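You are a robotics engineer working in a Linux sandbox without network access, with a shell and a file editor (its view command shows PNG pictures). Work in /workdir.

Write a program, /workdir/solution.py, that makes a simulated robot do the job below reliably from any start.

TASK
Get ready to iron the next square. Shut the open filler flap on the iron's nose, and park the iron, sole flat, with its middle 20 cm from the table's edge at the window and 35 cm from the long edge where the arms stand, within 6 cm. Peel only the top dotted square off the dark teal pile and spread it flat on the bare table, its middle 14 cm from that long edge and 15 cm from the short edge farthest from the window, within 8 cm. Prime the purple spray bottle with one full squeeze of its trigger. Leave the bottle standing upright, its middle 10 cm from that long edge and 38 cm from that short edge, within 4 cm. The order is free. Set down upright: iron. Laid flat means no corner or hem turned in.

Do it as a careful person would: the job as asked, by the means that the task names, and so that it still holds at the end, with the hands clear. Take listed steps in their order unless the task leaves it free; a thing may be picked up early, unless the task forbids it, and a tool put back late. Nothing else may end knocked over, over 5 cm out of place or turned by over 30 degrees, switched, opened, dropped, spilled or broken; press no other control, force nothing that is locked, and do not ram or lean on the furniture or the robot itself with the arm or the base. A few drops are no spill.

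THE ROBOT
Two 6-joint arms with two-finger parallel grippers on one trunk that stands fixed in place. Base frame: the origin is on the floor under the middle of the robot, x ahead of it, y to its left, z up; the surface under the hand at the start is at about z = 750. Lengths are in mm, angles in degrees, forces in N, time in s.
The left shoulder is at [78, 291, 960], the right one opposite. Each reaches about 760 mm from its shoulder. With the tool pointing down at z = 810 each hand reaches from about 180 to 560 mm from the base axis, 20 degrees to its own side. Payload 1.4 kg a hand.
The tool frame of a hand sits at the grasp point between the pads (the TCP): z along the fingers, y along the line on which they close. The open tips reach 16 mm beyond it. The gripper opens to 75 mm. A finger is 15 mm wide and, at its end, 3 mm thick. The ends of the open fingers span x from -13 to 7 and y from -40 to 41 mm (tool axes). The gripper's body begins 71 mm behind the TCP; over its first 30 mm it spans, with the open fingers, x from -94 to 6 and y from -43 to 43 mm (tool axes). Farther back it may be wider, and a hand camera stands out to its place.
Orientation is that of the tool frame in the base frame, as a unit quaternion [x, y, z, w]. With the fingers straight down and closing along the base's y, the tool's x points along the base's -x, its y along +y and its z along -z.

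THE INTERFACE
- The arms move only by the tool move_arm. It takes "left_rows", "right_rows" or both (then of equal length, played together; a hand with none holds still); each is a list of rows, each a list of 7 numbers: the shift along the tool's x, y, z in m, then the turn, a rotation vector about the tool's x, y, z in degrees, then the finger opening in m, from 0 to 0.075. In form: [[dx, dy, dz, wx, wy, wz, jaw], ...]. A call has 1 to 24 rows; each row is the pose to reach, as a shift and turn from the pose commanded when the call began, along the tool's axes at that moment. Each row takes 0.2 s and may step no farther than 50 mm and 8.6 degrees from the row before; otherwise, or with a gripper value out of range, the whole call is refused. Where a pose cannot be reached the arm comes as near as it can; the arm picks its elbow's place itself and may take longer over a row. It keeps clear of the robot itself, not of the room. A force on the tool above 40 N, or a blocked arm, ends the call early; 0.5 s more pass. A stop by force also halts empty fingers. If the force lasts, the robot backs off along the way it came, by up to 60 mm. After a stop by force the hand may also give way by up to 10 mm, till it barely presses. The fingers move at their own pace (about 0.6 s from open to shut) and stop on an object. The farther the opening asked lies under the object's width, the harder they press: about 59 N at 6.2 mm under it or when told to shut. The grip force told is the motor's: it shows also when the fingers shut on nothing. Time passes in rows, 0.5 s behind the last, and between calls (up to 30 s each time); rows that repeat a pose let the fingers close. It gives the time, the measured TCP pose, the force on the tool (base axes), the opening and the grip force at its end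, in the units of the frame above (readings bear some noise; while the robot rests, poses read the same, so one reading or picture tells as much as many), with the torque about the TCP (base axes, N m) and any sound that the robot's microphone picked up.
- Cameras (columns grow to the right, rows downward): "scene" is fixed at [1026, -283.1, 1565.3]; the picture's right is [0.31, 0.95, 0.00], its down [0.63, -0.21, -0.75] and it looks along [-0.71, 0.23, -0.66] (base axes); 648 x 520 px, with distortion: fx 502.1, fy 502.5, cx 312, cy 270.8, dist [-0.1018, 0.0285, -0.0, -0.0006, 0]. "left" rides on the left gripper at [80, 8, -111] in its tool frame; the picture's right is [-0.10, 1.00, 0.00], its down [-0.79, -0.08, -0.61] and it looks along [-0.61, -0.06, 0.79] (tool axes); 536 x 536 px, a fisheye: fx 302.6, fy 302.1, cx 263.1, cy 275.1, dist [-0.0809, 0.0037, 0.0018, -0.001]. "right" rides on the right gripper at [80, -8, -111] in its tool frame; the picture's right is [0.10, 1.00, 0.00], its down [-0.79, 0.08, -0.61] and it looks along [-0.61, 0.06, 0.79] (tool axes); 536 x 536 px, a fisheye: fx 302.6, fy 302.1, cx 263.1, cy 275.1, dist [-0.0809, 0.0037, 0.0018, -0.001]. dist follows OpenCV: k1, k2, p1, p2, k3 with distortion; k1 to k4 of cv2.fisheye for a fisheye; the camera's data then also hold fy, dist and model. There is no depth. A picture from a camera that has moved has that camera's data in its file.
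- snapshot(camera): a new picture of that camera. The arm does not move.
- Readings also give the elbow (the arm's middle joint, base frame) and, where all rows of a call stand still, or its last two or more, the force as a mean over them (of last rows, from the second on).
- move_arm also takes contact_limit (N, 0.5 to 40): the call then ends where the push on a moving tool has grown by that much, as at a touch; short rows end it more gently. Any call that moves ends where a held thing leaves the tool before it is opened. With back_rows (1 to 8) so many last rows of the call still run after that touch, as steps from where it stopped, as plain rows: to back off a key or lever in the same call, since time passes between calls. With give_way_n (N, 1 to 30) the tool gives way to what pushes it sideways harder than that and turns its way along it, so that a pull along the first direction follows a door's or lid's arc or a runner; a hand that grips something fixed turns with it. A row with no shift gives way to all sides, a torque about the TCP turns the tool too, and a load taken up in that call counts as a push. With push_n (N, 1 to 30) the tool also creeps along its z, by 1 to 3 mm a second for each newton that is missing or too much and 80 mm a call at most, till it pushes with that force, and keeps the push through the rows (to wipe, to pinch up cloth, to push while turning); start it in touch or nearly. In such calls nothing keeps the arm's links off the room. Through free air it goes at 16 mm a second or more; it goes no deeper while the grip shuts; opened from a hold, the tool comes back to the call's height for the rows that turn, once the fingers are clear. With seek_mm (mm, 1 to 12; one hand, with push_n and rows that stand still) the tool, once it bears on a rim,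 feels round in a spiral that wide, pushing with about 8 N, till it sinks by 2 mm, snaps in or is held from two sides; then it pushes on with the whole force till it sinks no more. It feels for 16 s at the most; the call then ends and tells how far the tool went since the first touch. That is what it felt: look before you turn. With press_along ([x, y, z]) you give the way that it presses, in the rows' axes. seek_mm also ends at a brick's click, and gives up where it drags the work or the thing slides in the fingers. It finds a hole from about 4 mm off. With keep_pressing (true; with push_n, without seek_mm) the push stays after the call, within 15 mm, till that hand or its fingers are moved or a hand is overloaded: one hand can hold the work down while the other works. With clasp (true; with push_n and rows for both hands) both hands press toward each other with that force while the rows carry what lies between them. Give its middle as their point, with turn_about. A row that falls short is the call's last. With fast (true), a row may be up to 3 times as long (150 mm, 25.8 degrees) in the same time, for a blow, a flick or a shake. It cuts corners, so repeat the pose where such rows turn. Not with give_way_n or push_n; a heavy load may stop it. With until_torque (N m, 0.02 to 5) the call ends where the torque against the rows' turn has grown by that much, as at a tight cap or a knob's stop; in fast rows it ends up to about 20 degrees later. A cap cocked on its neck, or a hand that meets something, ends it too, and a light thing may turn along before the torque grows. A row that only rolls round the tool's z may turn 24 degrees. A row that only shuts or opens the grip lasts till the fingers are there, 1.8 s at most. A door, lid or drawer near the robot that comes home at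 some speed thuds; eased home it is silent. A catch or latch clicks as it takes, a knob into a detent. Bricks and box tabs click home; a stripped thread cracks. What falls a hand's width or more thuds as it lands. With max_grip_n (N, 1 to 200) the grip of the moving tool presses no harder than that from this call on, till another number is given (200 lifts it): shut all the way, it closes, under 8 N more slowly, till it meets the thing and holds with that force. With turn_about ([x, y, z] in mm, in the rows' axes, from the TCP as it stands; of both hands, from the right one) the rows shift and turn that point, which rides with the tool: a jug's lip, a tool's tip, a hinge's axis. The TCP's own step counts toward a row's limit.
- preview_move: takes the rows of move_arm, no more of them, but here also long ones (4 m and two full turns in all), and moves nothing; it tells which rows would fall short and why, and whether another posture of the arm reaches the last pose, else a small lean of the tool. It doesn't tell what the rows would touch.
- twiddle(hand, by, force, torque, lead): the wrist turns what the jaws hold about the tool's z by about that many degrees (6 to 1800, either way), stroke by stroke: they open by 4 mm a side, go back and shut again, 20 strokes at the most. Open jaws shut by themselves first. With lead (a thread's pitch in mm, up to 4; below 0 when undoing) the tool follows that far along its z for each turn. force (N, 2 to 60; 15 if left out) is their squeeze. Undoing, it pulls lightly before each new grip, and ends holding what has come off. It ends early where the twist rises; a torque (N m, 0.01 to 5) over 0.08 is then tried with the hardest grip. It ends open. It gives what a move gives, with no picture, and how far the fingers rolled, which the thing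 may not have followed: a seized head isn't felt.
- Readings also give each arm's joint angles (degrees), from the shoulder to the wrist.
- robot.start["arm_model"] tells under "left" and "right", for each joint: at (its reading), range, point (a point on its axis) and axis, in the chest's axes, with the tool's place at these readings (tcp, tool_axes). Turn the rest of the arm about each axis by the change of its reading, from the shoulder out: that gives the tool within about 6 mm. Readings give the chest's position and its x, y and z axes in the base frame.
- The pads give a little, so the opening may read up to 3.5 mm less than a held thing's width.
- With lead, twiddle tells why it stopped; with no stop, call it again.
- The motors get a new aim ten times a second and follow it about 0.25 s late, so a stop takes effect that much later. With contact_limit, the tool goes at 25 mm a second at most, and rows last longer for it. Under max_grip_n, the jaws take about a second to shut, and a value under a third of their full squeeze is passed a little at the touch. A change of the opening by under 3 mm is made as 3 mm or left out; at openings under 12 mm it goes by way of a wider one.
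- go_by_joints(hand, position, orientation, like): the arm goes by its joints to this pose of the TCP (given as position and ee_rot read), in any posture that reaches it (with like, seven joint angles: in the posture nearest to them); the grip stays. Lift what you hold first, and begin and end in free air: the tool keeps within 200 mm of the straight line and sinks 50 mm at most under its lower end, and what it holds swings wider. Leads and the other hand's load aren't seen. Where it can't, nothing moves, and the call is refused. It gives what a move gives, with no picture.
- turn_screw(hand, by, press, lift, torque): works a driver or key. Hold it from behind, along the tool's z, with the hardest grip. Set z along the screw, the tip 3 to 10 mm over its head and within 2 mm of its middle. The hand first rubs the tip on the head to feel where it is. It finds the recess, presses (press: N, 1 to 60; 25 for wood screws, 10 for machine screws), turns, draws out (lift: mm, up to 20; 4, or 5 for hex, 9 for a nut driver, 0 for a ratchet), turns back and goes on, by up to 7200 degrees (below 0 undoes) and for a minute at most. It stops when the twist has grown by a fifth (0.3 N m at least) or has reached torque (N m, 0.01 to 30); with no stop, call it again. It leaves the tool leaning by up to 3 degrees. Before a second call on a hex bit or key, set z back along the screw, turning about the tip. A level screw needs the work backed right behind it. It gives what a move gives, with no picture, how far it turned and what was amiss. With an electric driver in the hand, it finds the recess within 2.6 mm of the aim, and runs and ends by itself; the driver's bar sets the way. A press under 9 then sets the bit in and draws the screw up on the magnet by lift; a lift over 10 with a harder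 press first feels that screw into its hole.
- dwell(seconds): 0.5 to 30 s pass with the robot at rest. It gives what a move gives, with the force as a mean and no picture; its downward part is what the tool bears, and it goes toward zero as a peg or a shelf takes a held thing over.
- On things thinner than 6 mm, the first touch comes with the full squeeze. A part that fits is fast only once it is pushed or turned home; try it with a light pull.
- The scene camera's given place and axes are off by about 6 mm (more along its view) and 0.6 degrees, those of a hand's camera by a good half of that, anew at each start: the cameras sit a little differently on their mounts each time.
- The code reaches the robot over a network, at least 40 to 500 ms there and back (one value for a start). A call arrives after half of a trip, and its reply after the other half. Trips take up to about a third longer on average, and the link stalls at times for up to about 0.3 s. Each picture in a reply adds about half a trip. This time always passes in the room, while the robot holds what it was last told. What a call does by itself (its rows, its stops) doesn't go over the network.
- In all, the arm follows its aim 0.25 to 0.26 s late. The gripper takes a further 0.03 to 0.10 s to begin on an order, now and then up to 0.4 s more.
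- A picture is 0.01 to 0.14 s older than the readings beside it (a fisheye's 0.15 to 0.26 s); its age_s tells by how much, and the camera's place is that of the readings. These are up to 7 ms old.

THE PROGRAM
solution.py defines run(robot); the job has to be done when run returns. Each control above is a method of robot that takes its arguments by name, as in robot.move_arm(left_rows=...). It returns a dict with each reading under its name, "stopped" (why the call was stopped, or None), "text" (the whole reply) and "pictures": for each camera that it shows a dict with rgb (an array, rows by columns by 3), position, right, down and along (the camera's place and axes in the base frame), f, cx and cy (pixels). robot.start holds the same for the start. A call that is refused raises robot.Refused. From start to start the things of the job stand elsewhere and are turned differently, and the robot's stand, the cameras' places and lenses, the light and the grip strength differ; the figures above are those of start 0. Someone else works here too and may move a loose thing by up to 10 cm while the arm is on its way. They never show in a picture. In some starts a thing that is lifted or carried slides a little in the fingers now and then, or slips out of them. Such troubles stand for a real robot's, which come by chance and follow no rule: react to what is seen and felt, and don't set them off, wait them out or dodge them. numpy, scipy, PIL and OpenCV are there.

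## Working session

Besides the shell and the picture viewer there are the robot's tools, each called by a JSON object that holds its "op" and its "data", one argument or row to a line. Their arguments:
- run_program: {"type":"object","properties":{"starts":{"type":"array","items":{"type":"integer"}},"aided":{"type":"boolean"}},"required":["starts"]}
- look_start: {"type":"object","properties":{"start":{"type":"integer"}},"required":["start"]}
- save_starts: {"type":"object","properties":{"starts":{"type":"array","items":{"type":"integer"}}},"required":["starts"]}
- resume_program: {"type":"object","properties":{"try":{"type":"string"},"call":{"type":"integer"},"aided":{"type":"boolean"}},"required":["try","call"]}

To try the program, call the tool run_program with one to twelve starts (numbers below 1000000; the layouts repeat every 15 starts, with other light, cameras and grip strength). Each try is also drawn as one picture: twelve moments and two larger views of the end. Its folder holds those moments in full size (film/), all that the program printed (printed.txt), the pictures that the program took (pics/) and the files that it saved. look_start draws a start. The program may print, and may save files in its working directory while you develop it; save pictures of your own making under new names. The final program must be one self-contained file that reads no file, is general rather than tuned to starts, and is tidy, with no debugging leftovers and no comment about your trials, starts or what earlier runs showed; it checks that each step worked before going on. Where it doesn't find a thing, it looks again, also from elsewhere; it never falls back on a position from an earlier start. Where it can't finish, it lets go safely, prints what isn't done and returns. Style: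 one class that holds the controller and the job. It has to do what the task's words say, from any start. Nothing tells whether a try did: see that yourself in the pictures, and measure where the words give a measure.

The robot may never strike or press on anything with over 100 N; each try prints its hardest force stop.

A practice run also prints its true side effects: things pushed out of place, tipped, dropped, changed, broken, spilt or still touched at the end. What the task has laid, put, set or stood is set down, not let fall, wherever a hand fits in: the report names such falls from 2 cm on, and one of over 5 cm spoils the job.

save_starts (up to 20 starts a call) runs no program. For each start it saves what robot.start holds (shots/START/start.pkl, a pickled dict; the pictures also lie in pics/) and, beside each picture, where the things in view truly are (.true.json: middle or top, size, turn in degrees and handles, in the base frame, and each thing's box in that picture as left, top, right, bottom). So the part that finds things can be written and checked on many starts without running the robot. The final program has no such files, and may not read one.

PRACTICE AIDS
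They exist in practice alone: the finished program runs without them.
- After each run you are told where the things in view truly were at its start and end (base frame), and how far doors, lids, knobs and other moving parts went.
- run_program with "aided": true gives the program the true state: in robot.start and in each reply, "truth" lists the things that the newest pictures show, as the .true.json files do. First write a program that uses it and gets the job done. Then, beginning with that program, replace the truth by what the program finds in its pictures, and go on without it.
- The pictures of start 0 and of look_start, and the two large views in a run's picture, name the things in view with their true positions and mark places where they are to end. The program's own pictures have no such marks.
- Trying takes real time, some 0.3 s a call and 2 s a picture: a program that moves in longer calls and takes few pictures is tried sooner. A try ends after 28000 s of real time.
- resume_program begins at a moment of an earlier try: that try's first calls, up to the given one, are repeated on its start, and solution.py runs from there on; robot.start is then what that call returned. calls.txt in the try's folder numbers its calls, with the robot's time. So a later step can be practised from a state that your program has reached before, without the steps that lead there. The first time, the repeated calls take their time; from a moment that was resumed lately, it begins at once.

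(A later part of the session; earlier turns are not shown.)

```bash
        return np.r_[pose[:3], wrap(pose[3])] if area > 1500 and score > 0.55 * area else None

    def search_bottle(self, views):
        """The likeliest pose of the bottle: an upright purple body."""
        votes = sum(np.maximum(seen_at(view, view.fits["purple"], GRID + [0, 0, height]), -0.3)
                    for view in views for height in range(50, 160, 20))
        cell = np.unravel_index(np.argmax(blur(votes, 3)), votes.shape)
        guesses = [np.r_[GRID[cell][:2], TABLE_Z, heading] for heading in range(-180, 180, 45)]
        pose, _ = max((fit_pose(views, BOTTLE, pose, 15, 60) for pose in guesses), key=lambda fit: fit[1])
        return self.fit_bottle(views, pose)

    def fit_bottle(self, views, pose):
        """The bottle's pose near a guess, or None if it does not stand there."""
        pose, _ = fit_pose(views, BOTTLE, pose, 8)
        pose, _ = fit_pose(views, BOTTLE, pose, 3)
        score, area = shape_fit(views, BOTTLE, pose)
        return np.r_[pose[:3], wrap(pose[3])] if area > 600 and score > 0.3 * area else None

E
sed -i 's/^from scipy.optimize import minimize/from scipy.linalg import block_diag\nfrom scipy.optimize import minimize/' src/a_head.py
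cat > dev/offline.py <<'E'
import sys,pickle,time; sys.path.insert(0,'/workdir/dev')
from mont import mont
exec(''.join(open(f'/workdir/src/{f}').read() for f in sorted(__import__('os').listdir('/workdir/src')) if f.endswith('.py')))
np.set_printoptions(precision=1,suppress=True,linewidth=200)
class Fake:
    class Refused(Exception): pass
    def __init__(s,run):
        s.L=pickle.load(open(f'/workdir/runs/{run}/log.pkl','rb')); s.start=s.L[0][1]; s.T={}
        for e in s.L:
            for t in e[1].get('truth',[]): s.T.setdefault(t['name'],t)
    def at(s,job,tag,cam=None,nth=0):
        cur={}
        for e in s.L:
            if 'time' in e[1]: cur=e[1]
            if (e[0]==tag or e[0]=='snap '+tag) and e[1]['pictures']:
                if nth: nth-=1; continue
                job.reading=cur; s.cur=e[1]; return cam or list(e[1]['pictures'])[0]
    def snapshot(s,camera): return s.cur
def draw(v,items,crop=None):
    im=np.clip(v.rgb/ v.rgb.reshape(-1,3).mean(0)*110,0,255).astype(np.uint8)[...,::-1].copy(); im=cv2.resize(im,None,fx=2,fy=2); allp=[]
    for shape,pose in items:
        if pose is None: continue
        for pts,k in shape:
            uv=(project(v,placed(pose,pts))+.25)*2; allp.append(uv); cv2.polylines(im,[cv2.convexHull(np.round(np.clip(uv,-3000,3000)*16).astype(np.int32))],True,(0,255,0),1,cv2.LINE_AA,4)
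    if crop:
        P=np.concatenate(allp); c=np.clip((P.min(0)+P.max(0))/2-crop/2,0,np.array(im.shape[1::-1])-crop).astype(int); im=im[c[1]:c[1]+crop,c[0]:c[0]+crop]
    return im
def truths(T):
    i=T['iron']; b=T['small spray bottle']; t=T['white table']
    I=np.r_[i['centre'][:2],754,wrap(i['yaw']+180)]; B=np.r_[b['centre'][:2],750,wrap(b['yaw']+180)]; B[:3]=placed(B,[-8.5,0,0])
    return I,B,np.r_[t['top'][0]-527.5,t['top'][1]+615,750,0]
def diff(a,b):
    if a is None: return None
    return np.r_[about_z(b[3]).T[:2]@(a-b)[:3],wrap(a[3]-b[3])]
E
cat > dev/t6.py <<'E'
from offline import *
ims=[];ims2=[]
for run in sys.argv[1:]:
    r=Fake(run); j=IroningJob(r); t=time.time()
    sc=j.picture(r.at(j,'start','scene'))
    vs=[j.picture(r.at(j,*a)) for a in (('sL1',),('sL2',),('start','left'),('sR2',),('sR1',),('start','right'))]
    j.make_map(sc,vs); I,B,Tb=truths(r.T)
    print(run,'t',round(time.time()-t,1),'table',diff(j.table,Tb),'iron',diff(j.iron,I),'bottle',diff(j.bottle,B))
    for h in HANDS: print('  ',h,j.arms[h].errors*np.r_[[57.3]*9,1,1,1,[57.3]*3,1,1,1])
    for tag in('i1','i2','i3','i5'):
        v=j.look(r.at(j,tag)); p=j.fit_iron([v],j.iron); s,a=shape_fit([v],IRON,j.iron if p is None else p); print('  ',tag,diff(p,I),round(s/a,2))
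        if tag=='i1': ims.append(draw(v,[(IRON+IRON_MARKS+flap_shape(78),p)],640))
    for tag in('b1','b3','b4','b5','b6','b7'):
        v=j.look(r.at(j,tag)); p=j.fit_bottle([v],j.bottle); s,a=shape_fit([v],BOTTLE,j.bottle if p is None else p); print('  ',tag,diff(p,B),round(s/a,2))
        if tag=='b5': ims2.append(draw(v,[(BOTTLE,j.bottle if p is None else p)],640))
mont(ims+ims2,4,'out/m1.png',0.75)
E
python3 dev/t6.py 005_start0 005_start1 005_start4 005_start13
```

```text
005_start0 t 8.0 table [-2.3 11.4  0.5] iron [  8.3 -10.5   0.4] bottle [12.2  9.7  1. ]
   left [ 0.4 -0.1 -0.3 -0.2  2.1 -0.3 -0.  -0.1 -0.   1.8 -2.   0.1  0.1 -0.1  0.1  4.8  2.4  0.5]
   right [ 1.1 -0.5 -0.  -3.5  1.6 -2.5  0.2 -0.1  0.  -2.8  1.6 -0.6 -0.2 -0.2 -0.1  4.2  1.7 -0.9]
   i1 [11.1 -1.5  1.3] 0.84
   i2 [10.3 -1.6  1. ] 0.82
   i3 [11.  -1.3  1.3] 0.81
   i5 [9.5 1.7 4.2] 0.74
   b1 None -0.11
   b3 None -0.1
   b4 [3.1 7.7 3. ] 0.44
   b5 [ 9.9 10.3  4.3] 0.68
   b6 [ 8.9 10.2  3. ] 0.75
   b7 [11.4  3.2 -1.3] 0.69
005_start1 t 8.0 table [-14.5  12.    0. ] iron [1.6 2.6 0.1] bottle [-1.5 -2.4 -2.2]
   left [-0.7 -0.  -0.1  1.1 -1.1  1.4  0.1 -0.   0.   1.8  0.4  0.1 -0.1 -0.1 -0.1  1.   0.2  1.2]
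   right [ 0.4 -0.3  0.5 -1.6  1.1  2.8  0.1 -0.1  0.  -1.8 -0.7 -1.3  0.1 -0.3  0.   0.2 -2.3 -0.4]
   i1 [ 1.7 -2.2  0.2] 0.85
   i2 [ 1.2 -1.6  0.3] 0.82
   i3 [ 1.9 -1.8  0.6] 0.85
   i5 [1.5 0.7 3.6] 0.75
   b1 [ 0.2  0.1 -1.6] 0.31
   b3 [ 0.8  0.1 -1. ] 0.36
   b4 [0.9 2.5 1.8] 0.48
   b5 [-3.6 12.5 13.2] 0.58
   b6 [-3.4 12.2  9.3] 0.56
   b7 [ 4.8 18.  -9. ] 0.61
005_start4 t 8.1 table [-17.5  16.    0. ] iron [ 7.5  6.1 -0.8] bottle [ 3.2 -2.   0.4]
   left [-0.3 -0.2  0.3  2.1 -0.4 -2.2  0.  -0.   0.   1.2 -0.6 -0.6  0.  -0.2  0.1 -0.3  2.2 -0.1]
   right [ 0.8 -0.2  0.5 -0.1  0.8 -1.7  0.1 -0.1  0.  -1.9  0.9 -0.9  0.1 -0.2 -0.1 -2.3 -0.2  4.4]
   i1 [2.5 3.3 0.4] 0.85
   i2 [2.3 3.3 0.1] 0.81
   i3 [2.4 3.2 0.2] 0.85
   i5 [ 2.5  2.4 -0.4] 0.75
   b1 None 0.2
   b3 [ 3.1 -3.5  1.2] 0.32
   b4 [ 3.8 -1.1  1.1] 0.45
   b5 [2.9 8.4 2.5] 0.56
   b6 [ 2.9  5.  -0.2] 0.56
   b7 [11.5 13.1 -4.9] 0.58
005_start13 t 7.9 table [-13.5  14.    0. ] iron None bottle [ 4.3  6.2 -1. ]
   left [-0.6 -0.6  0.2  1.2 -1.3 -1.3  0.1 -0.1  0.   0.8  1.1 -0.5  0.1 -0.1 -0.   4.6 -2.  -4.8]
   right [ 0.1 -0.3  0.3 -0.1 -1.  -0.3 -0.  -0.2  0.  -1.1 -1.4 -0.7  0.3 -0.4 -0.1  3.8 -0.3 -2.8]Traceback (most recent call last):
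  File "/workdir/dev/t6.py", line 11, in <module>
    v=j.look(r.at(j,tag)); p=j.fit_iron([v],j.iron); s,a=shape_fit([v],IRON,j.iron if p is None else p); print('  ',tag,diff(p,I),round(s/a,2))
                             ~~~~~~~~~~^^^^^^^^^^^^
  File "<string>", line 707, in fit_iron
  File "<string>", line 372, in fit_pose
    res = _minimize_neldermead(fun, x0, args, callback, bounds=bounds,
                               **options)
    fsim[k] = func(sim[k])
              ~~~~^^^^^^^^
    fx = function(np.copy(x), *(wrapper_args + args))
  File "<string>", line 372, in <lambda>
  File "<string>", line 371, in moved
TypeError: unsupported operand type(s) for +: 'NoneType' and 'list'
```

```bash
cd /workdir; ls; wc -l src/*.py dev/*.py; ls runs
```

```text
dev
out
pics
runs
shots
solution.py
src
start0
  378 src/a_head.py
  162 src/b_robot.py
  187 src/c_see.py
   40 dev/cam.py
   21 dev/e1.py
   20 dev/e2.py
   12 dev/e3.py
   36 dev/e4.py
   74 dev/explib.py
   13 dev/mont.py
   34 dev/offline.py
   16 dev/reach.py
   16 dev/rect.py
  148 dev/reg.py
    2 dev/sq.py
   10 dev/summ.py
   12 dev/t1.py
   16 dev/t2.py
   17 dev/t3.py
   21 dev/t4.py
   27 dev/t5.py
   16 dev/t6.py
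 1278 total
002_start0
003_start0
004_start0
005_start0
005_start1
005_start13
005_start4
```

```bash
cd /workdir; cat src/a_head.py
```

```text
"""Gets the table ready for ironing: shuts and parks the iron, moves and primes the
spray bottle, and spreads out the top dotted square.

Lengths are in mm and angles in degrees; only the six-number pose errors (a turn, then
a shift) hold radians. A hand's pose is [x, y, z, heading, pitch]: at pitch 0 the fingers
point down, at 90 along the heading. A thing's pose is [x, y, z, heading] of its foot.

The arms' readings are some degrees off. Pictures are therefore lined up with each other
on the table's plane, which gives a colour map of the table and the errors of the joints
and camera mounts. Things are found by fitting their shapes to the lined-up pictures.
"""
from types import SimpleNamespace

import cv2
import numpy as np
from scipy.linalg import block_diag
from scipy.optimize import minimize
from scipy.spatial.transform import Rotation

HANDS = ("left", "right")
JOINTS = [0, 1, 3, 4, 5, 6]             # the readings that belong to real joints
OPEN = 75.0
FINGER_REACH = 16.0                     # from the TCP to the fingers' ends
FINGER_APEX = np.array([5.0, 39.5, 15.3])  # the open fingers' point as a hand camera sees it

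TABLE_Z = 750.0
TABLE_LENGTH = 1230.0
CLOTH_Z = 753.0

# Goals: from the long edge at the arms, and from the short edge far from the window.
IRON_GOAL = (350.0, TABLE_LENGTH - 200.0)
BOTTLE_GOAL = (100.0, 380.0)
SQUARE_GOAL = (140.0, 150.0)

# Spread of an arm's errors: its joints, its base and its camera's mount.
ARM_SPREAD = np.r_[np.radians([0.8, 0.8, 0.8, 2.2, 2.2, 2.2]),
                   np.radians([0.15] * 3), [2.0] * 3, np.radians([0.25] * 3), [3.0] * 3]
SCENE_SPREAD = np.r_[np.radians([0.5] * 3), [6.0] * 3]
VIEW_SPREAD = np.r_[np.radians([0.15] * 3), [1.0] * 3]

CELL = 3.0
GRID = np.stack(np.meshgrid(np.arange(90, 960, CELL), np.arange(-800, 780, CELL), [CLOTH_Z],
                            indexing="ij"), -1)[:, :, 0].astype(np.float32)


# ---------------------------------------------------------------- geometry

def spin(vector):
    """The matrix of a rotation vector in radians."""
    return cv2.Rodrigues(np.asarray(vector, float))[0]


def spin_vector(matrix):
    return Rotation.from_matrix(matrix).as_rotvec()


def about_z(degrees):
    return spin([0, 0, np.radians(degrees)])


def wrap(degrees, period=360):
    return (degrees + period / 2) % period - period / 2


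def bearing(vector):
    return np.degrees(np.arctan2(vector[1], vector[0]))


def tool_axes(pose):
    return about_z(pose[3]) @ spin([0, -np.radians(pose[4]), 0]) @ np.diag([-1.0, 1.0, -1.0])


def placed(pose, points):
    """Points given as (ahead, left, up) of a thing, in the base frame."""
    return np.asarray(points, float) @ about_z(pose[3]).T + pose[:3]


def raised(pose, by):
    return np.asarray(pose, float) + [0, 0, by, 0, 0]


def turn_terms(axes, lever):
    """How turns about three axes (columns) turn and shift a point at this lever."""
    return np.r_[axes, np.cross(axes.T, lever).T]


# ---------------------------------------------------------------- shapes of the things

def mirrored(*points):
    """A convex part from its (ahead, half width, up) points."""
    return np.array([(f, side * w, h) for f, w, h in points for side in (-1, 1)], float)


def rings(*sections, ahead=0.0, left=0.0):
    """A convex part from its elliptic (half length, half width, up) sections."""
    turn = np.radians(np.arange(0, 360, 22.5))
    return np.concatenate([np.c_[ahead + a * np.cos(turn), left + b * np.sin(turn), np.full(16, h)]
                           for a, b, h in sections])


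def iron_sections(*sections):
    """A convex part from (length scale, width scale, up) copies of the sole's outline."""
    sole = [(-129, 44), (-105, 50), (-70, 54), (-40, 55), (0, 52), (40, 44), (80, 29), (110, 13),
            (129, 2)]
    return mirrored(*[((f + 129) * a - 129, w * b, h) for a, b, h in sections for f, w in sole])


# Each shape is a list of convex parts with the colour that they show.
IRON = [
    (iron_sections((1, 1, 3), (1, 1, 17)), "rim"),
    (iron_sections((0.99, 0.97, 19), (0.97, 0.88, 42), (0.93, 0.68, 55)), "white"),
    (mirrored((10, 28, 50), (70, 22, 50), (110, 5, 50), (10, 14, 105), (45, 11, 102)), "white"),
    (mirrored((-129, 42, 40), (-100, 42, 40), (-122, 24, 112), (-108, 24, 114)), "white"),
    (mirrored((-108, 14, 96), (-108, 14, 110), (-70, 8, 117), (-20, 8, 114), (30, 12, 104),
              (30, 14, 88), (-30, 14, 94)), "white"),
    (rings((23, 23, 57), (23, 23, 65), ahead=-43), "rim"),
]
IRON_MARKS = [
    (rings((3.5, 3.5, 117), ahead=-77), "mark"),
    (mirrored((-5, 6, 110), (11, 6, 110), (-5, 6, 118), (11, 6, 118)) + [0, 8.5, 0], "mark"),
]
HANDLE = np.array([-36.0, 0.0, 97.0])
FLAP_PIVOT = np.array([46.0, 0.0, 104.0])
FLAP_SHUT_SLOPE = -39.0
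FLAP_LENGTH = 64.0

BOTTLE = [
    (rings((38, 23, 0), (41, 26, 8), (41, 26, 48)), "label"),
    (rings((41, 26, 48), (41, 26, 72), (38, 25, 86), (30, 21, 102), (15, 14, 130)), "purple"),
    (rings((15, 14, 130), (13, 13, 140), (13, 13, 159)), "purple"),
    (rings((16, 16, 159), (16, 16, 180)), "orange"),
    (rings((10.5, 10.5, 180), (10.5, 10.5, 192)), "orange"),
    (mirrored((-37, 12, 192), (-15, 12, 191), (45, 12, 204), (45, 11, 224), (-22, 11, 221),
              (-31, 11, 216)), "head"),
    (mirrored((-40, 11, 181), (-33, 11, 180), (-20, 12, 192), (-37, 12, 200)), "head"),
    (mirrored((45, 8, 206), (59, 8, 206), (45, 8, 222), (59, 8, 222)), "orange"),
    (mirrored((30, 7, 199), (41, 7, 201), (47, 7, 175), (38, 7, 175)), "orange"),
    (mirrored((47, 7, 175), (38, 7, 175), (45, 7, 155), (38, 7, 155)), "orange"),
]
BOTTLE_MIDDLE = np.array([4.0, 0.0, 0.0])
BOTTLE_HEAD = np.array([0.0, 0.0, 206.0])
TRIGGER_GAP = np.array([15.0, 0.0, 167.0])   # midway between the trigger and the collar's back


def flap_point(angle, along, above=0.0):
    """A point of the iron's flap when it stands open by this angle."""
    slope = np.radians(FLAP_SHUT_SLOPE + angle)
    return FLAP_PIVOT + [along * np.cos(slope) - above * np.sin(slope), 0,
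                         along * np.sin(slope) + above * np.cos(slope)]


def flap_shape(angle):
    return [(np.array([flap_point(angle, along) + [0, side * half, 0] for side in (-1, 1)
                       for along, half in ((2, 11), (15, 14), (35, 13), (FLAP_LENGTH, 6))]), "white")]


# ---------------------------------------------------------------- pictures

def blur(image, sigma):
    return cv2.GaussianBlur(image, (0, 0), sigma)


def masked_blur(image, mask, sigma):
    return blur(image * mask[..., None], sigma) / (blur(mask, sigma)[..., None] + 1e-4)


def grown(mask, size):
    return cv2.dilate(mask.astype(np.uint8), np.ones((size, size), np.uint8)) > 0


def opened(mask, size):
    disc = cv2.getStructuringElement(cv2.MORPH_ELLIPSE, (size, size))
    return cv2.morphologyEx(mask.astype(np.uint8), cv2.MORPH_OPEN, disc) > 0


def ramp(value, low, high):
    """-1 at low, +1 at high and level beyond them."""
    return np.clip(2 * (value - low) / (high - low) - 1, -1, 1)


def set_error(view, error):
    """Puts a camera where it is if its reading is off by this turn and shift."""
    turn = spin(error[:3])
    view.error = error
    view.axes = turn @ view.read_axes
    view.place = view.pivot + error[3:] + turn @ (view.read_place - view.pivot)


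def project(view, points):
    """The pixels (column, row) of points in the base frame."""
    local = (points - view.place) @ view.axes
    x, y, z, k = local[..., 0], local[..., 1], local[..., 2], view.dist
    if view.fisheye:
        radius = np.hypot(x, y) + 1e-9
        angle = np.arctan2(radius, z)
        a2 = np.minimum(angle, 1.35) ** 2
        scale = angle * (1 + a2 * (k[0] + a2 * (k[1] + a2 * (k[2] + a2 * k[3])))) / radius
        x, y = x * scale, y * scale
    else:
        x, y = x / np.maximum(z, 1.0), y / np.maximum(z, 1.0)
        r2 = np.minimum(x * x + y * y, 2.0)
        scale = 1 + r2 * (k[0] + r2 * (k[1] + r2 * k[4]))
        x, y = (x * scale + 2 * k[2] * x * y + k[3] * (r2 + 2 * x * x),
                y * scale + 2 * k[3] * x * y + k[2] * (r2 + 2 * y * y))
    return (np.stack([x, y], -1) * view.focal + view.centre).astype(np.float32)


def seen_at(view, image, points):
    """What an image of this view shows at a grid of points; zero outside of it."""
    return cv2.remap(image, project(view, points), None, cv2.INTER_LINEAR)


def hull_mask(view, points):
    mask = np.zeros(view.rgb.shape[:2], np.uint8)
    pixels = np.clip(project(view, points), -3000, 3000).astype(np.int32)
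    return cv2.fillConvexPoly(mask, cv2.convexHull(pixels), 1) > 0


def table_white(view):
    """The colour of the bare table: the bright, nearly grey part of the plane."""
    colours = seen_at(view, view.rgb, GRID[50:200:2, 200:440:2]).reshape(-1, 3) + 1.0
    level = colours.mean(1)
    grey = np.abs(np.log(colours / level[:, None])).max(1) < 0.3
    pick = grey & (level > 0.6 * np.percentile(level, 95))
    return np.median(colours[pick if pick.sum() > 30 else level > np.median(level) - 1], 0)


def read_colours(view, white, covered):
    """Adds the white-balanced colours, and how well each pixel fits each kind of part."""
    image = (view.rgb / white).astype(np.float32)
    level = image.mean(2)
    red, green, blue = np.moveaxis(image / (level[..., None] + 0.05), 2, 0)
    view.level, view.peak = level, image.max(2)
    view.chroma = blur(np.dstack([red - green, 0.58 * (red + green - 2 * blue)]), 0.8)
    a, b = np.moveaxis(view.chroma, 2, 0)
    vivid = np.hypot(a, b)
    view.clear = ~covered & ((blur(level, 1) > 0.5) | ((vivid > 0.22) & (level > 0.12)))
    grey = ramp(vivid, 0.3, 0.12)
    purple = np.minimum(ramp(-b, 0.1, 0.36), ramp(a, -0.1, 0.1))
    orange = np.minimum(ramp(b, 0.5, 0.95), ramp(b - a, -0.1, 0.3))
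    kinds = dict(white=grey, rim=np.minimum(-grey, 0), mark=-12 * grey, head=np.minimum(grey, 0),
                 purple=purple, label=np.maximum(purple, np.minimum(grey, 0) - 0.1), orange=2 * orange)
    view.fits = {kind: (fit * view.clear).astype(np.float32) for kind, fit in kinds.items()}
    view.teal = (ramp(-a, 0.15, 0.5) * view.clear).astype(np.float32)
    pale_pile = opened((a < -0.15) & (a > -0.45), 9)
    standing = grown(opened(purple > 0.5, 3), 9) | grown(pale_pile, 9)
    view.flat = ~grown(~view.clear | (level < 0.2) | standing, 5)
    view.flat[[0, -1]] = view.flat[:, [0, -1]] = False


def from_above(view):
    """A view's colours on the table's grid, and how much each cell can be trusted."""
    pixels = project(view, GRID)
    ray = GRID - view.place
    coarse = (ray * ray).sum(-1) / (view.focal[0] * -ray[..., 2])
    flat = cv2.remap(view.flat.astype(np.uint8), pixels, None, cv2.INTER_NEAREST)
    weight = flat * (coarse < 9) / (1 + (coarse / 4) ** 2)
    return cv2.remap(view.chroma, pixels, None, cv2.INTER_LINEAR), weight.astype(np.float32)


def merged(layers):
    weight = sum(w for _, w in layers)
    return sum(c * w[..., None] for c, w in layers) / (weight[..., None] + 1e-6), weight


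def search_turn(view, reference):
    """Tries all likely turns of a hand camera and keeps the one that fits the map best."""
    known = (reference[1] > 0).astype(np.float32)
    wanted = masked_blur(reference[0], known, 2.5)
    colours, weight = from_above(view)
    seen = (weight > 0).astype(np.float32)
    edges = np.abs(np.gradient(masked_blur(colours, seen, 6), axis=(0, 1))).sum((0, 3))
    worth = np.cumsum(weight * (edges + 0.002) * ~grown(known == 0, 9), dtype=float)
    cells = np.searchsorted(worth, np.linspace(0, worth[-1], 1200))
    colours = masked_blur(colours, seen, 2.5).reshape(-1, 2)[cells]
    rays = (GRID.reshape(-1, 3)[cells] - view.place) @ view.axes @ view.read_axes.T
    steps = np.arange(-7.5, 7.6, 1.5)
    turns = np.stack(np.meshgrid(steps, steps, steps), -1).reshape(-1, 3)
    matrices = Rotation.from_rotvec(turns, degrees=True).as_matrix()
    places = (view.pivot + matrices @ (view.read_place - view.pivot))[:, None]
    rays = np.einsum("kij,nj->kni", matrices, rays)
    hits = places + rays * (CLOTH_Z - places[..., 2:]) / np.minimum(rays[..., 2:], -1)
    where = np.ascontiguousarray(((hits - GRID[0, 0]) / CELL)[..., 1::-1], np.float32)
    miss = np.linalg.norm(cv2.remap(wanted, where, None, cv2.INTER_LINEAR) - colours, axis=-1)
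    miss = np.where(cv2.remap(known, where, None, cv2.INTER_NEAREST) > 0, np.minimum(miss, 0.5), 0.25)
    best = np.argmin(miss.mean(1) + 0.0003 * (turns ** 2).sum(1))
    set_error(view, np.r_[np.radians(turns[best]), 0, 0, 0])


def line_up(views, expected, spread, reference=None, scales=(3, 3, 2, 2, 1.2, 1.2, 1.2)):
    """Adjusts the views' errors till their colour edges on the table agree, with each other
    and with a reference map. Returns the covariance that is left of the errors' spread."""
    firmness = np.linalg.inv(spread)
    for scale in scales:
        layers = [from_above(view) for view in views] + ([reference] if reference else [])
        mean, total = merged(layers)
        gx, gy = np.gradient(masked_blur(mean, (total > 0).astype(np.float32), scale), CELL, axis=(0, 1))
        steep, floor = (gx * gx + gy * gy).sum(-1), (0.1 / (scale * CELL)) ** 2
        pick = (steep > 0.3 * floor) & (sum(w > 0 for _, w in layers) > 1)
        pick[1::2] = pick[:, 1::2] = False
        points, norm = GRID[pick], 1 / np.sqrt(steep[pick] + floor)[:, None]
        gx, gy = gx[pick] * norm, gy[pick] * norm
        misses, weights, slopes = [], [], []
        for colours, weight in layers:
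            seen = (weight > 0).astype(np.float32)
            miss = masked_blur(colours - mean, seen, scale) - masked_blur(colours - mean, seen, 5 * scale)
            misses.append(miss[pick] * norm)
            outlier = 1 + (misses[-1] ** 2).sum(1) / (0.5 * scale * CELL) ** 2
            weights.append((weight * (blur(seen, scale) > 0.9))[pick] / (12 * scale * outlier ** 2))
        for view in views:
            ray = points - view.place
            shift = np.stack([gx, gy, -(gx * ray[:, :1] + gy * ray[:, 1:2]) / ray[:, 2:]], -1)
            slopes.append(-0.8 * np.concatenate([np.cross((points - view.pivot)[:, None], shift), shift], -1))
        total = sum(weights) + 1e-9
        common = sum(m * w[:, None] for m, w in zip(misses, weights)) / total[:, None]
        weighted = [s * w[:, None, None] for s, w in zip(slopes, weights)]
        shared = (np.concatenate(weighted, -1) / np.sqrt(total)[:, None, None]).reshape(-1, len(expected))
        errors = np.concatenate([view.error for view in views])
        matrix, pull = firmness - shared.T @ shared, firmness @ (errors - expected)
        for k, rows in enumerate(weighted):
            own, rows = slice(6 * k, 6 * k + 6), rows.reshape(-1, 6)
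            matrix[own, own] += rows.T @ slopes[k].reshape(-1, 6)
            pull[own] += rows.T @ (misses[k] - common).ravel()
        left = np.linalg.inv(matrix)
        for view, error in zip(views, (errors - left @ pull).reshape(-1, 6)):
            set_error(view, error)
    return left


def finger_apex(image, guess):
    """The pixel of a dark finger's point near a guess, or None."""
    column, row = np.round(guess).astype(int) - 25
    patch = cv2.resize(image[row:row + 60, column:column + 50], None, fx=4, fy=4)
    dark, light = np.percentile(patch[-40:], 20), np.median(patch[:60])
    _, labels = cv2.connectedComponents((patch < (dark + light) / 2).astype(np.uint8))
    if dark > 0.75 * light or not labels[-1].any():
        return None
    rows, columns = np.nonzero(labels == np.bincount(labels[-1][labels[-1] > 0]).argmax())
    apex = np.array([columns[rows < rows.min() + 6].mean(), rows.min() - 0.5])
    return (apex - 1.5) / 4 + [column, row] if rows.min() > 0 else None


def shape_fit(views, shape, pose):
    """How well a shape at this pose covers pixels of its parts' colours: the sum of the fits,
    and the number of clear pixels that it covers."""
    world = placed(pose, np.concatenate([points for points, _ in shape]))
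    ends = np.cumsum([len(points) for points, _ in shape])[:-1]
    middles = np.array([part.mean(0) for part in np.split(world, ends)])
    score = area = 0.0
    for view in views:
        pixels = np.clip(project(view, world), -2000, 2000)
        low = np.maximum(pixels.min(0).astype(int), 0)
        high = np.minimum(pixels.max(0).astype(int) + 2, view.rgb.shape[1::-1])
        if (high <= low).any():
            continue
        window = np.s_[low[1]:high[1], low[0]:high[0]]
        parts = np.split(np.round(16 * (pixels - low)).astype(np.int32), ends)
        labels = np.zeros((high - low)[::-1], np.uint8)
        kinds = sorted({kind for _, kind in shape})
        distance = np.linalg.norm(middles - view.place, axis=1) - [100 * (k == "mark") for _, k in shape]
        for k in np.argsort(-distance):
            cv2.fillConvexPoly(labels, cv2.convexHull(parts[k]), kinds.index(shape[k][1]) + 1, shift=4)
        score += sum(view.fits[kind][window][labels == k + 1].sum() for k, kind in enumerate(kinds))
        area += view.clear[window][labels > 0].sum()
    return float(score), area


def fit_pose(views, shape, pose, step=5.0, rounds=120):
    """The best place and heading of a shape near a guess, and the fit there."""
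    def moved(change):
        return pose + [change[0], change[1], 0, change[2]]
    best = minimize(lambda change: -shape_fit(views, shape, moved(change))[0], np.zeros(3),
                    method="Nelder-Mead", options=dict(
                        initial_simplex=np.r_[np.zeros((1, 3)), step * np.eye(3)] - step / 4,
                        xatol=0.15, fatol=np.inf, maxfev=rounds))
    return moved(best.x), -best.fun
```

```bash
cd /workdir; cat src/b_robot.py
```

```text
class IroningJob:
    """The controller of both arms, and the job that they do."""

    def __init__(self, robot):
        self.robot = robot
        self.reading = robot.start
        self.arms = {hand: self.read_arm(hand) for hand in HANDS}
        self.white = {}
        self.scene_error = np.zeros(6)
        self.map = self.table = self.iron = self.bottle = None
        for hand in HANDS:
            self.take_stock(hand, turned=True)

    # ------------------------------------------------------------ the arms

    def read_arm(self, hand):
        start = self.robot.start
        model = start["arm_model"][hand]
        chest, origin = np.array(start["chest axes"]), np.array(start["chest position"])
        axes = np.array(model["axis"])[JOINTS] @ chest
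        return SimpleNamespace(
            zero=np.array(model["at"])[JOINTS], limits=np.array(model["range"])[JOINTS],
            points=np.array(model["point"])[JOINTS] @ chest + origin,
            axes=axes / np.linalg.norm(axes, axis=1, keepdims=True),
            tcp=np.array(model["tcp"]) @ chest + origin,
            tool=Rotation.from_matrix((np.array(model["tool_axes"]) @ chest).T).as_matrix(),
            errors=np.zeros(18), spread=np.diag(ARM_SPREAD ** 2), jaw=OPEN)

    def joints(self, hand):
        return np.array(self.reading[hand + "_joint angles"])[JOINTS]

    def read_pose(self, hand):
        return (np.array(self.reading[hand + "_position"], float),
                Rotation.from_quat(self.reading[hand + "_ee_rot"]).as_matrix())

    def width(self, hand):
        return self.reading[hand + "_grip_width"]

    def chain(self, hand, angles):
        """The TCP, the tool's axes, and each joint's axis and point at these angles."""
        arm = self.arms[hand]
        turn, shift, axes, points = np.eye(3), np.zeros(3), [], []
        for axis, point, change in zip(arm.axes, arm.points, np.radians(angles - arm.zero)):
            axes.append(turn @ axis)
            points.append(turn @ point + shift)
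            step = spin(axis * change)
            shift, turn = shift + turn @ (point - step @ point), turn @ step
        return turn @ arm.tcp + shift, turn @ arm.tool, np.array(axes), np.array(points)

    def solve(self, hand, pose, angles, margin=0.0):
        """The joint angles that truly bring the tool to a pose, and by how much they miss it."""
        arm, wanted = self.arms[hand], tool_axes(pose)
        for _ in range(40):
            tcp, tool, axes, points = self.chain(hand, angles + np.degrees(arm.errors[:6]))
            miss = np.r_[pose[:3] - tcp, 200 * spin_vector(wanted @ tool.T)]
            if np.abs(miss).max() < 0.2:
                break
            slope = np.r_[np.cross(axes, tcp - points).T, 200 * axes.T]
            step = np.degrees(np.linalg.solve(slope.T @ slope + 25 * np.eye(6), slope.T @ miss))
            angles = np.clip(angles + step * min(1, 20 / np.abs(step).max()),
                             arm.limits[:, 0] + margin, arm.limits[:, 1] - margin)
        return angles, np.linalg.norm(miss)

    def reaches(self, hand, *poses, margin=3.0):
        """Whether the arm can go through these poses, clear of its joints' ends."""
        angles = self.arms[hand].zero * [0, 1, 1, 1, 1, 0]
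        for pose in poses:
            angles, miss = self.solve(hand, np.asarray(pose, float), angles, margin)
            if miss > 1:
                return False
        return True

    def error_terms(self, hand, angles, camera=None):
        """How the arm's errors turn and shift the tool, or the camera at that place."""
        tcp, tool, axes, points = self.chain(hand, angles)
        terms = np.zeros((6, 18))
        terms[:, :6] = np.r_[axes.T, np.cross(axes, tcp - points).T]
        terms[:, 6:9], terms[3:, 9:12] = turn_terms(np.eye(3), tcp - points[0]), np.eye(3)
        if camera is not None:
            terms[:, 12:15], terms[3:, 15:] = turn_terms(tool, tcp - camera), tool
        return terms

    def true_pose(self, hand):
        """Where the hand is, from its reading and the arm's errors."""
        place, axes = self.read_pose(hand)
        error = self.error_terms(hand, self.joints(hand)) @ self.arms[hand].errors
        axes = spin(error[:3]) @ axes
        return np.r_[place + error[3:], wrap(bearing(axes[:, 1]) - 90),
                     np.degrees(np.arctan2(-axes[2, 0], -axes[2, 2]))]

    def as_read(self, hand, pose, angles):
        """What the arm will read when it truly is at this pose."""
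        error = self.error_terms(hand, angles) @ self.arms[hand].errors
        return pose[:3] - error[3:], spin(error[:3]).T @ tool_axes(pose)

    def take_stock(self, hand, turned=False):
        """Lets the next move begin where the hand is, rather than where it was sent."""
        arm = self.arms[hand]
        arm.pose, arm.aim = self.true_pose(hand), self.read_pose(hand)
        if turned:
            arm.sent = arm.aim[1]

    def send(self, hand, aims, jaws, **options):
        """Plays rows through these aims; returns whether all of them ran."""
        arm = self.arms[hand]
        for first in range(0, len(aims), 24):
            (place, axes), batch = arm.aim, aims[first:first + 24]
            turns = [arm.sent.T @ spin_vector(to @ axes.T) for _, to in batch]
            rows = [np.r_[arm.sent.T @ (to - place) / 1000, np.degrees(turn), jaw / 1000].tolist()
                    for (to, _), turn, jaw in zip(batch, turns, jaws[first:])]
            self.reading = self.robot.move_arm(**{hand + "_rows": rows}, **options)
            short = "out of reach" in self.reading["text"]
            if short or self.reading["stopped"]:
                self.take_stock(hand, turned=short or np.linalg.norm(turns[-1]) > 0.03)
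                return False
            arm.aim, arm.sent = batch[-1], arm.sent @ spin(turns[-1])
        return True

    def move(self, hand, *poses, jaw=None, speed=200.0, rest=1, **options):
        """Moves along straight lines through the poses; returns whether the hand got there."""
        arm, angles = self.arms[hand], self.joints(hand)
        aims, at = [arm.aim], arm.pose
        for pose in np.array(poses or [at], float):
            count = max(np.linalg.norm((pose - at)[:3]) / (0.2 * speed),
                        np.linalg.norm((pose - at)[3:]) / min(7.5, 0.07 * speed), 1)
            for part in np.linspace(at, pose, int(np.ceil(count)) + 1)[1:]:
                angles, _ = self.solve(hand, part, angles)
                (place, axes), (to, to_axes) = aims[-1], self.as_read(hand, part, angles)
                turn = spin_vector(to_axes @ axes.T)
                pieces = 1 + int(max(np.linalg.norm(to - place) / 49, np.linalg.norm(turn) / 0.147))
                aims += [(place + (to - place) * k / pieces, spin(turn * k / pieces) @ axes)
                         for k in range(1, pieces + 1)]
            at = pose
        arm.pose, arm.jaw = at, arm.jaw if jaw is None else jaw
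        aims = aims[1:] + aims[-1:] * rest
        return self.send(hand, aims, [arm.jaw] * len(aims), **options)

    def settle(self, hand, within=1.5, tries=3):
        """Makes up for the soft joints till the hand rests where it was sent."""
        pose = self.arms[hand].pose
        for _ in range(tries):
            miss = self.true_pose(hand) - pose
            if np.linalg.norm(miss[:3]) < within and max(abs(wrap(miss[3])), abs(miss[4])) < within:
                break
            self.take_stock(hand)
            self.arms[hand].pose[3] = pose[3] + wrap(miss[3])
            if not self.move(hand, pose, rest=0):
                return False
        return True

    def go(self, hand, *poses, within=None, **options):
        """A move through free air; anything that stops it is an error."""
        if not (self.move(hand, *poses, **options) and (within is None or self.settle(hand, within))):
            raise RuntimeError(f"the {hand} hand was held up: {self.reading['stopped'] or 'out of reach'}")

    def grip(self, hand, jaw, **options):
        """Opens or shuts the fingers where the hand stands; returns their width."""
        arm = self.arms[hand]
        arm.jaw = jaw
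        self.send(hand, [arm.aim] * 2, [jaw] * 2, **options)
        return self.width(hand)
```

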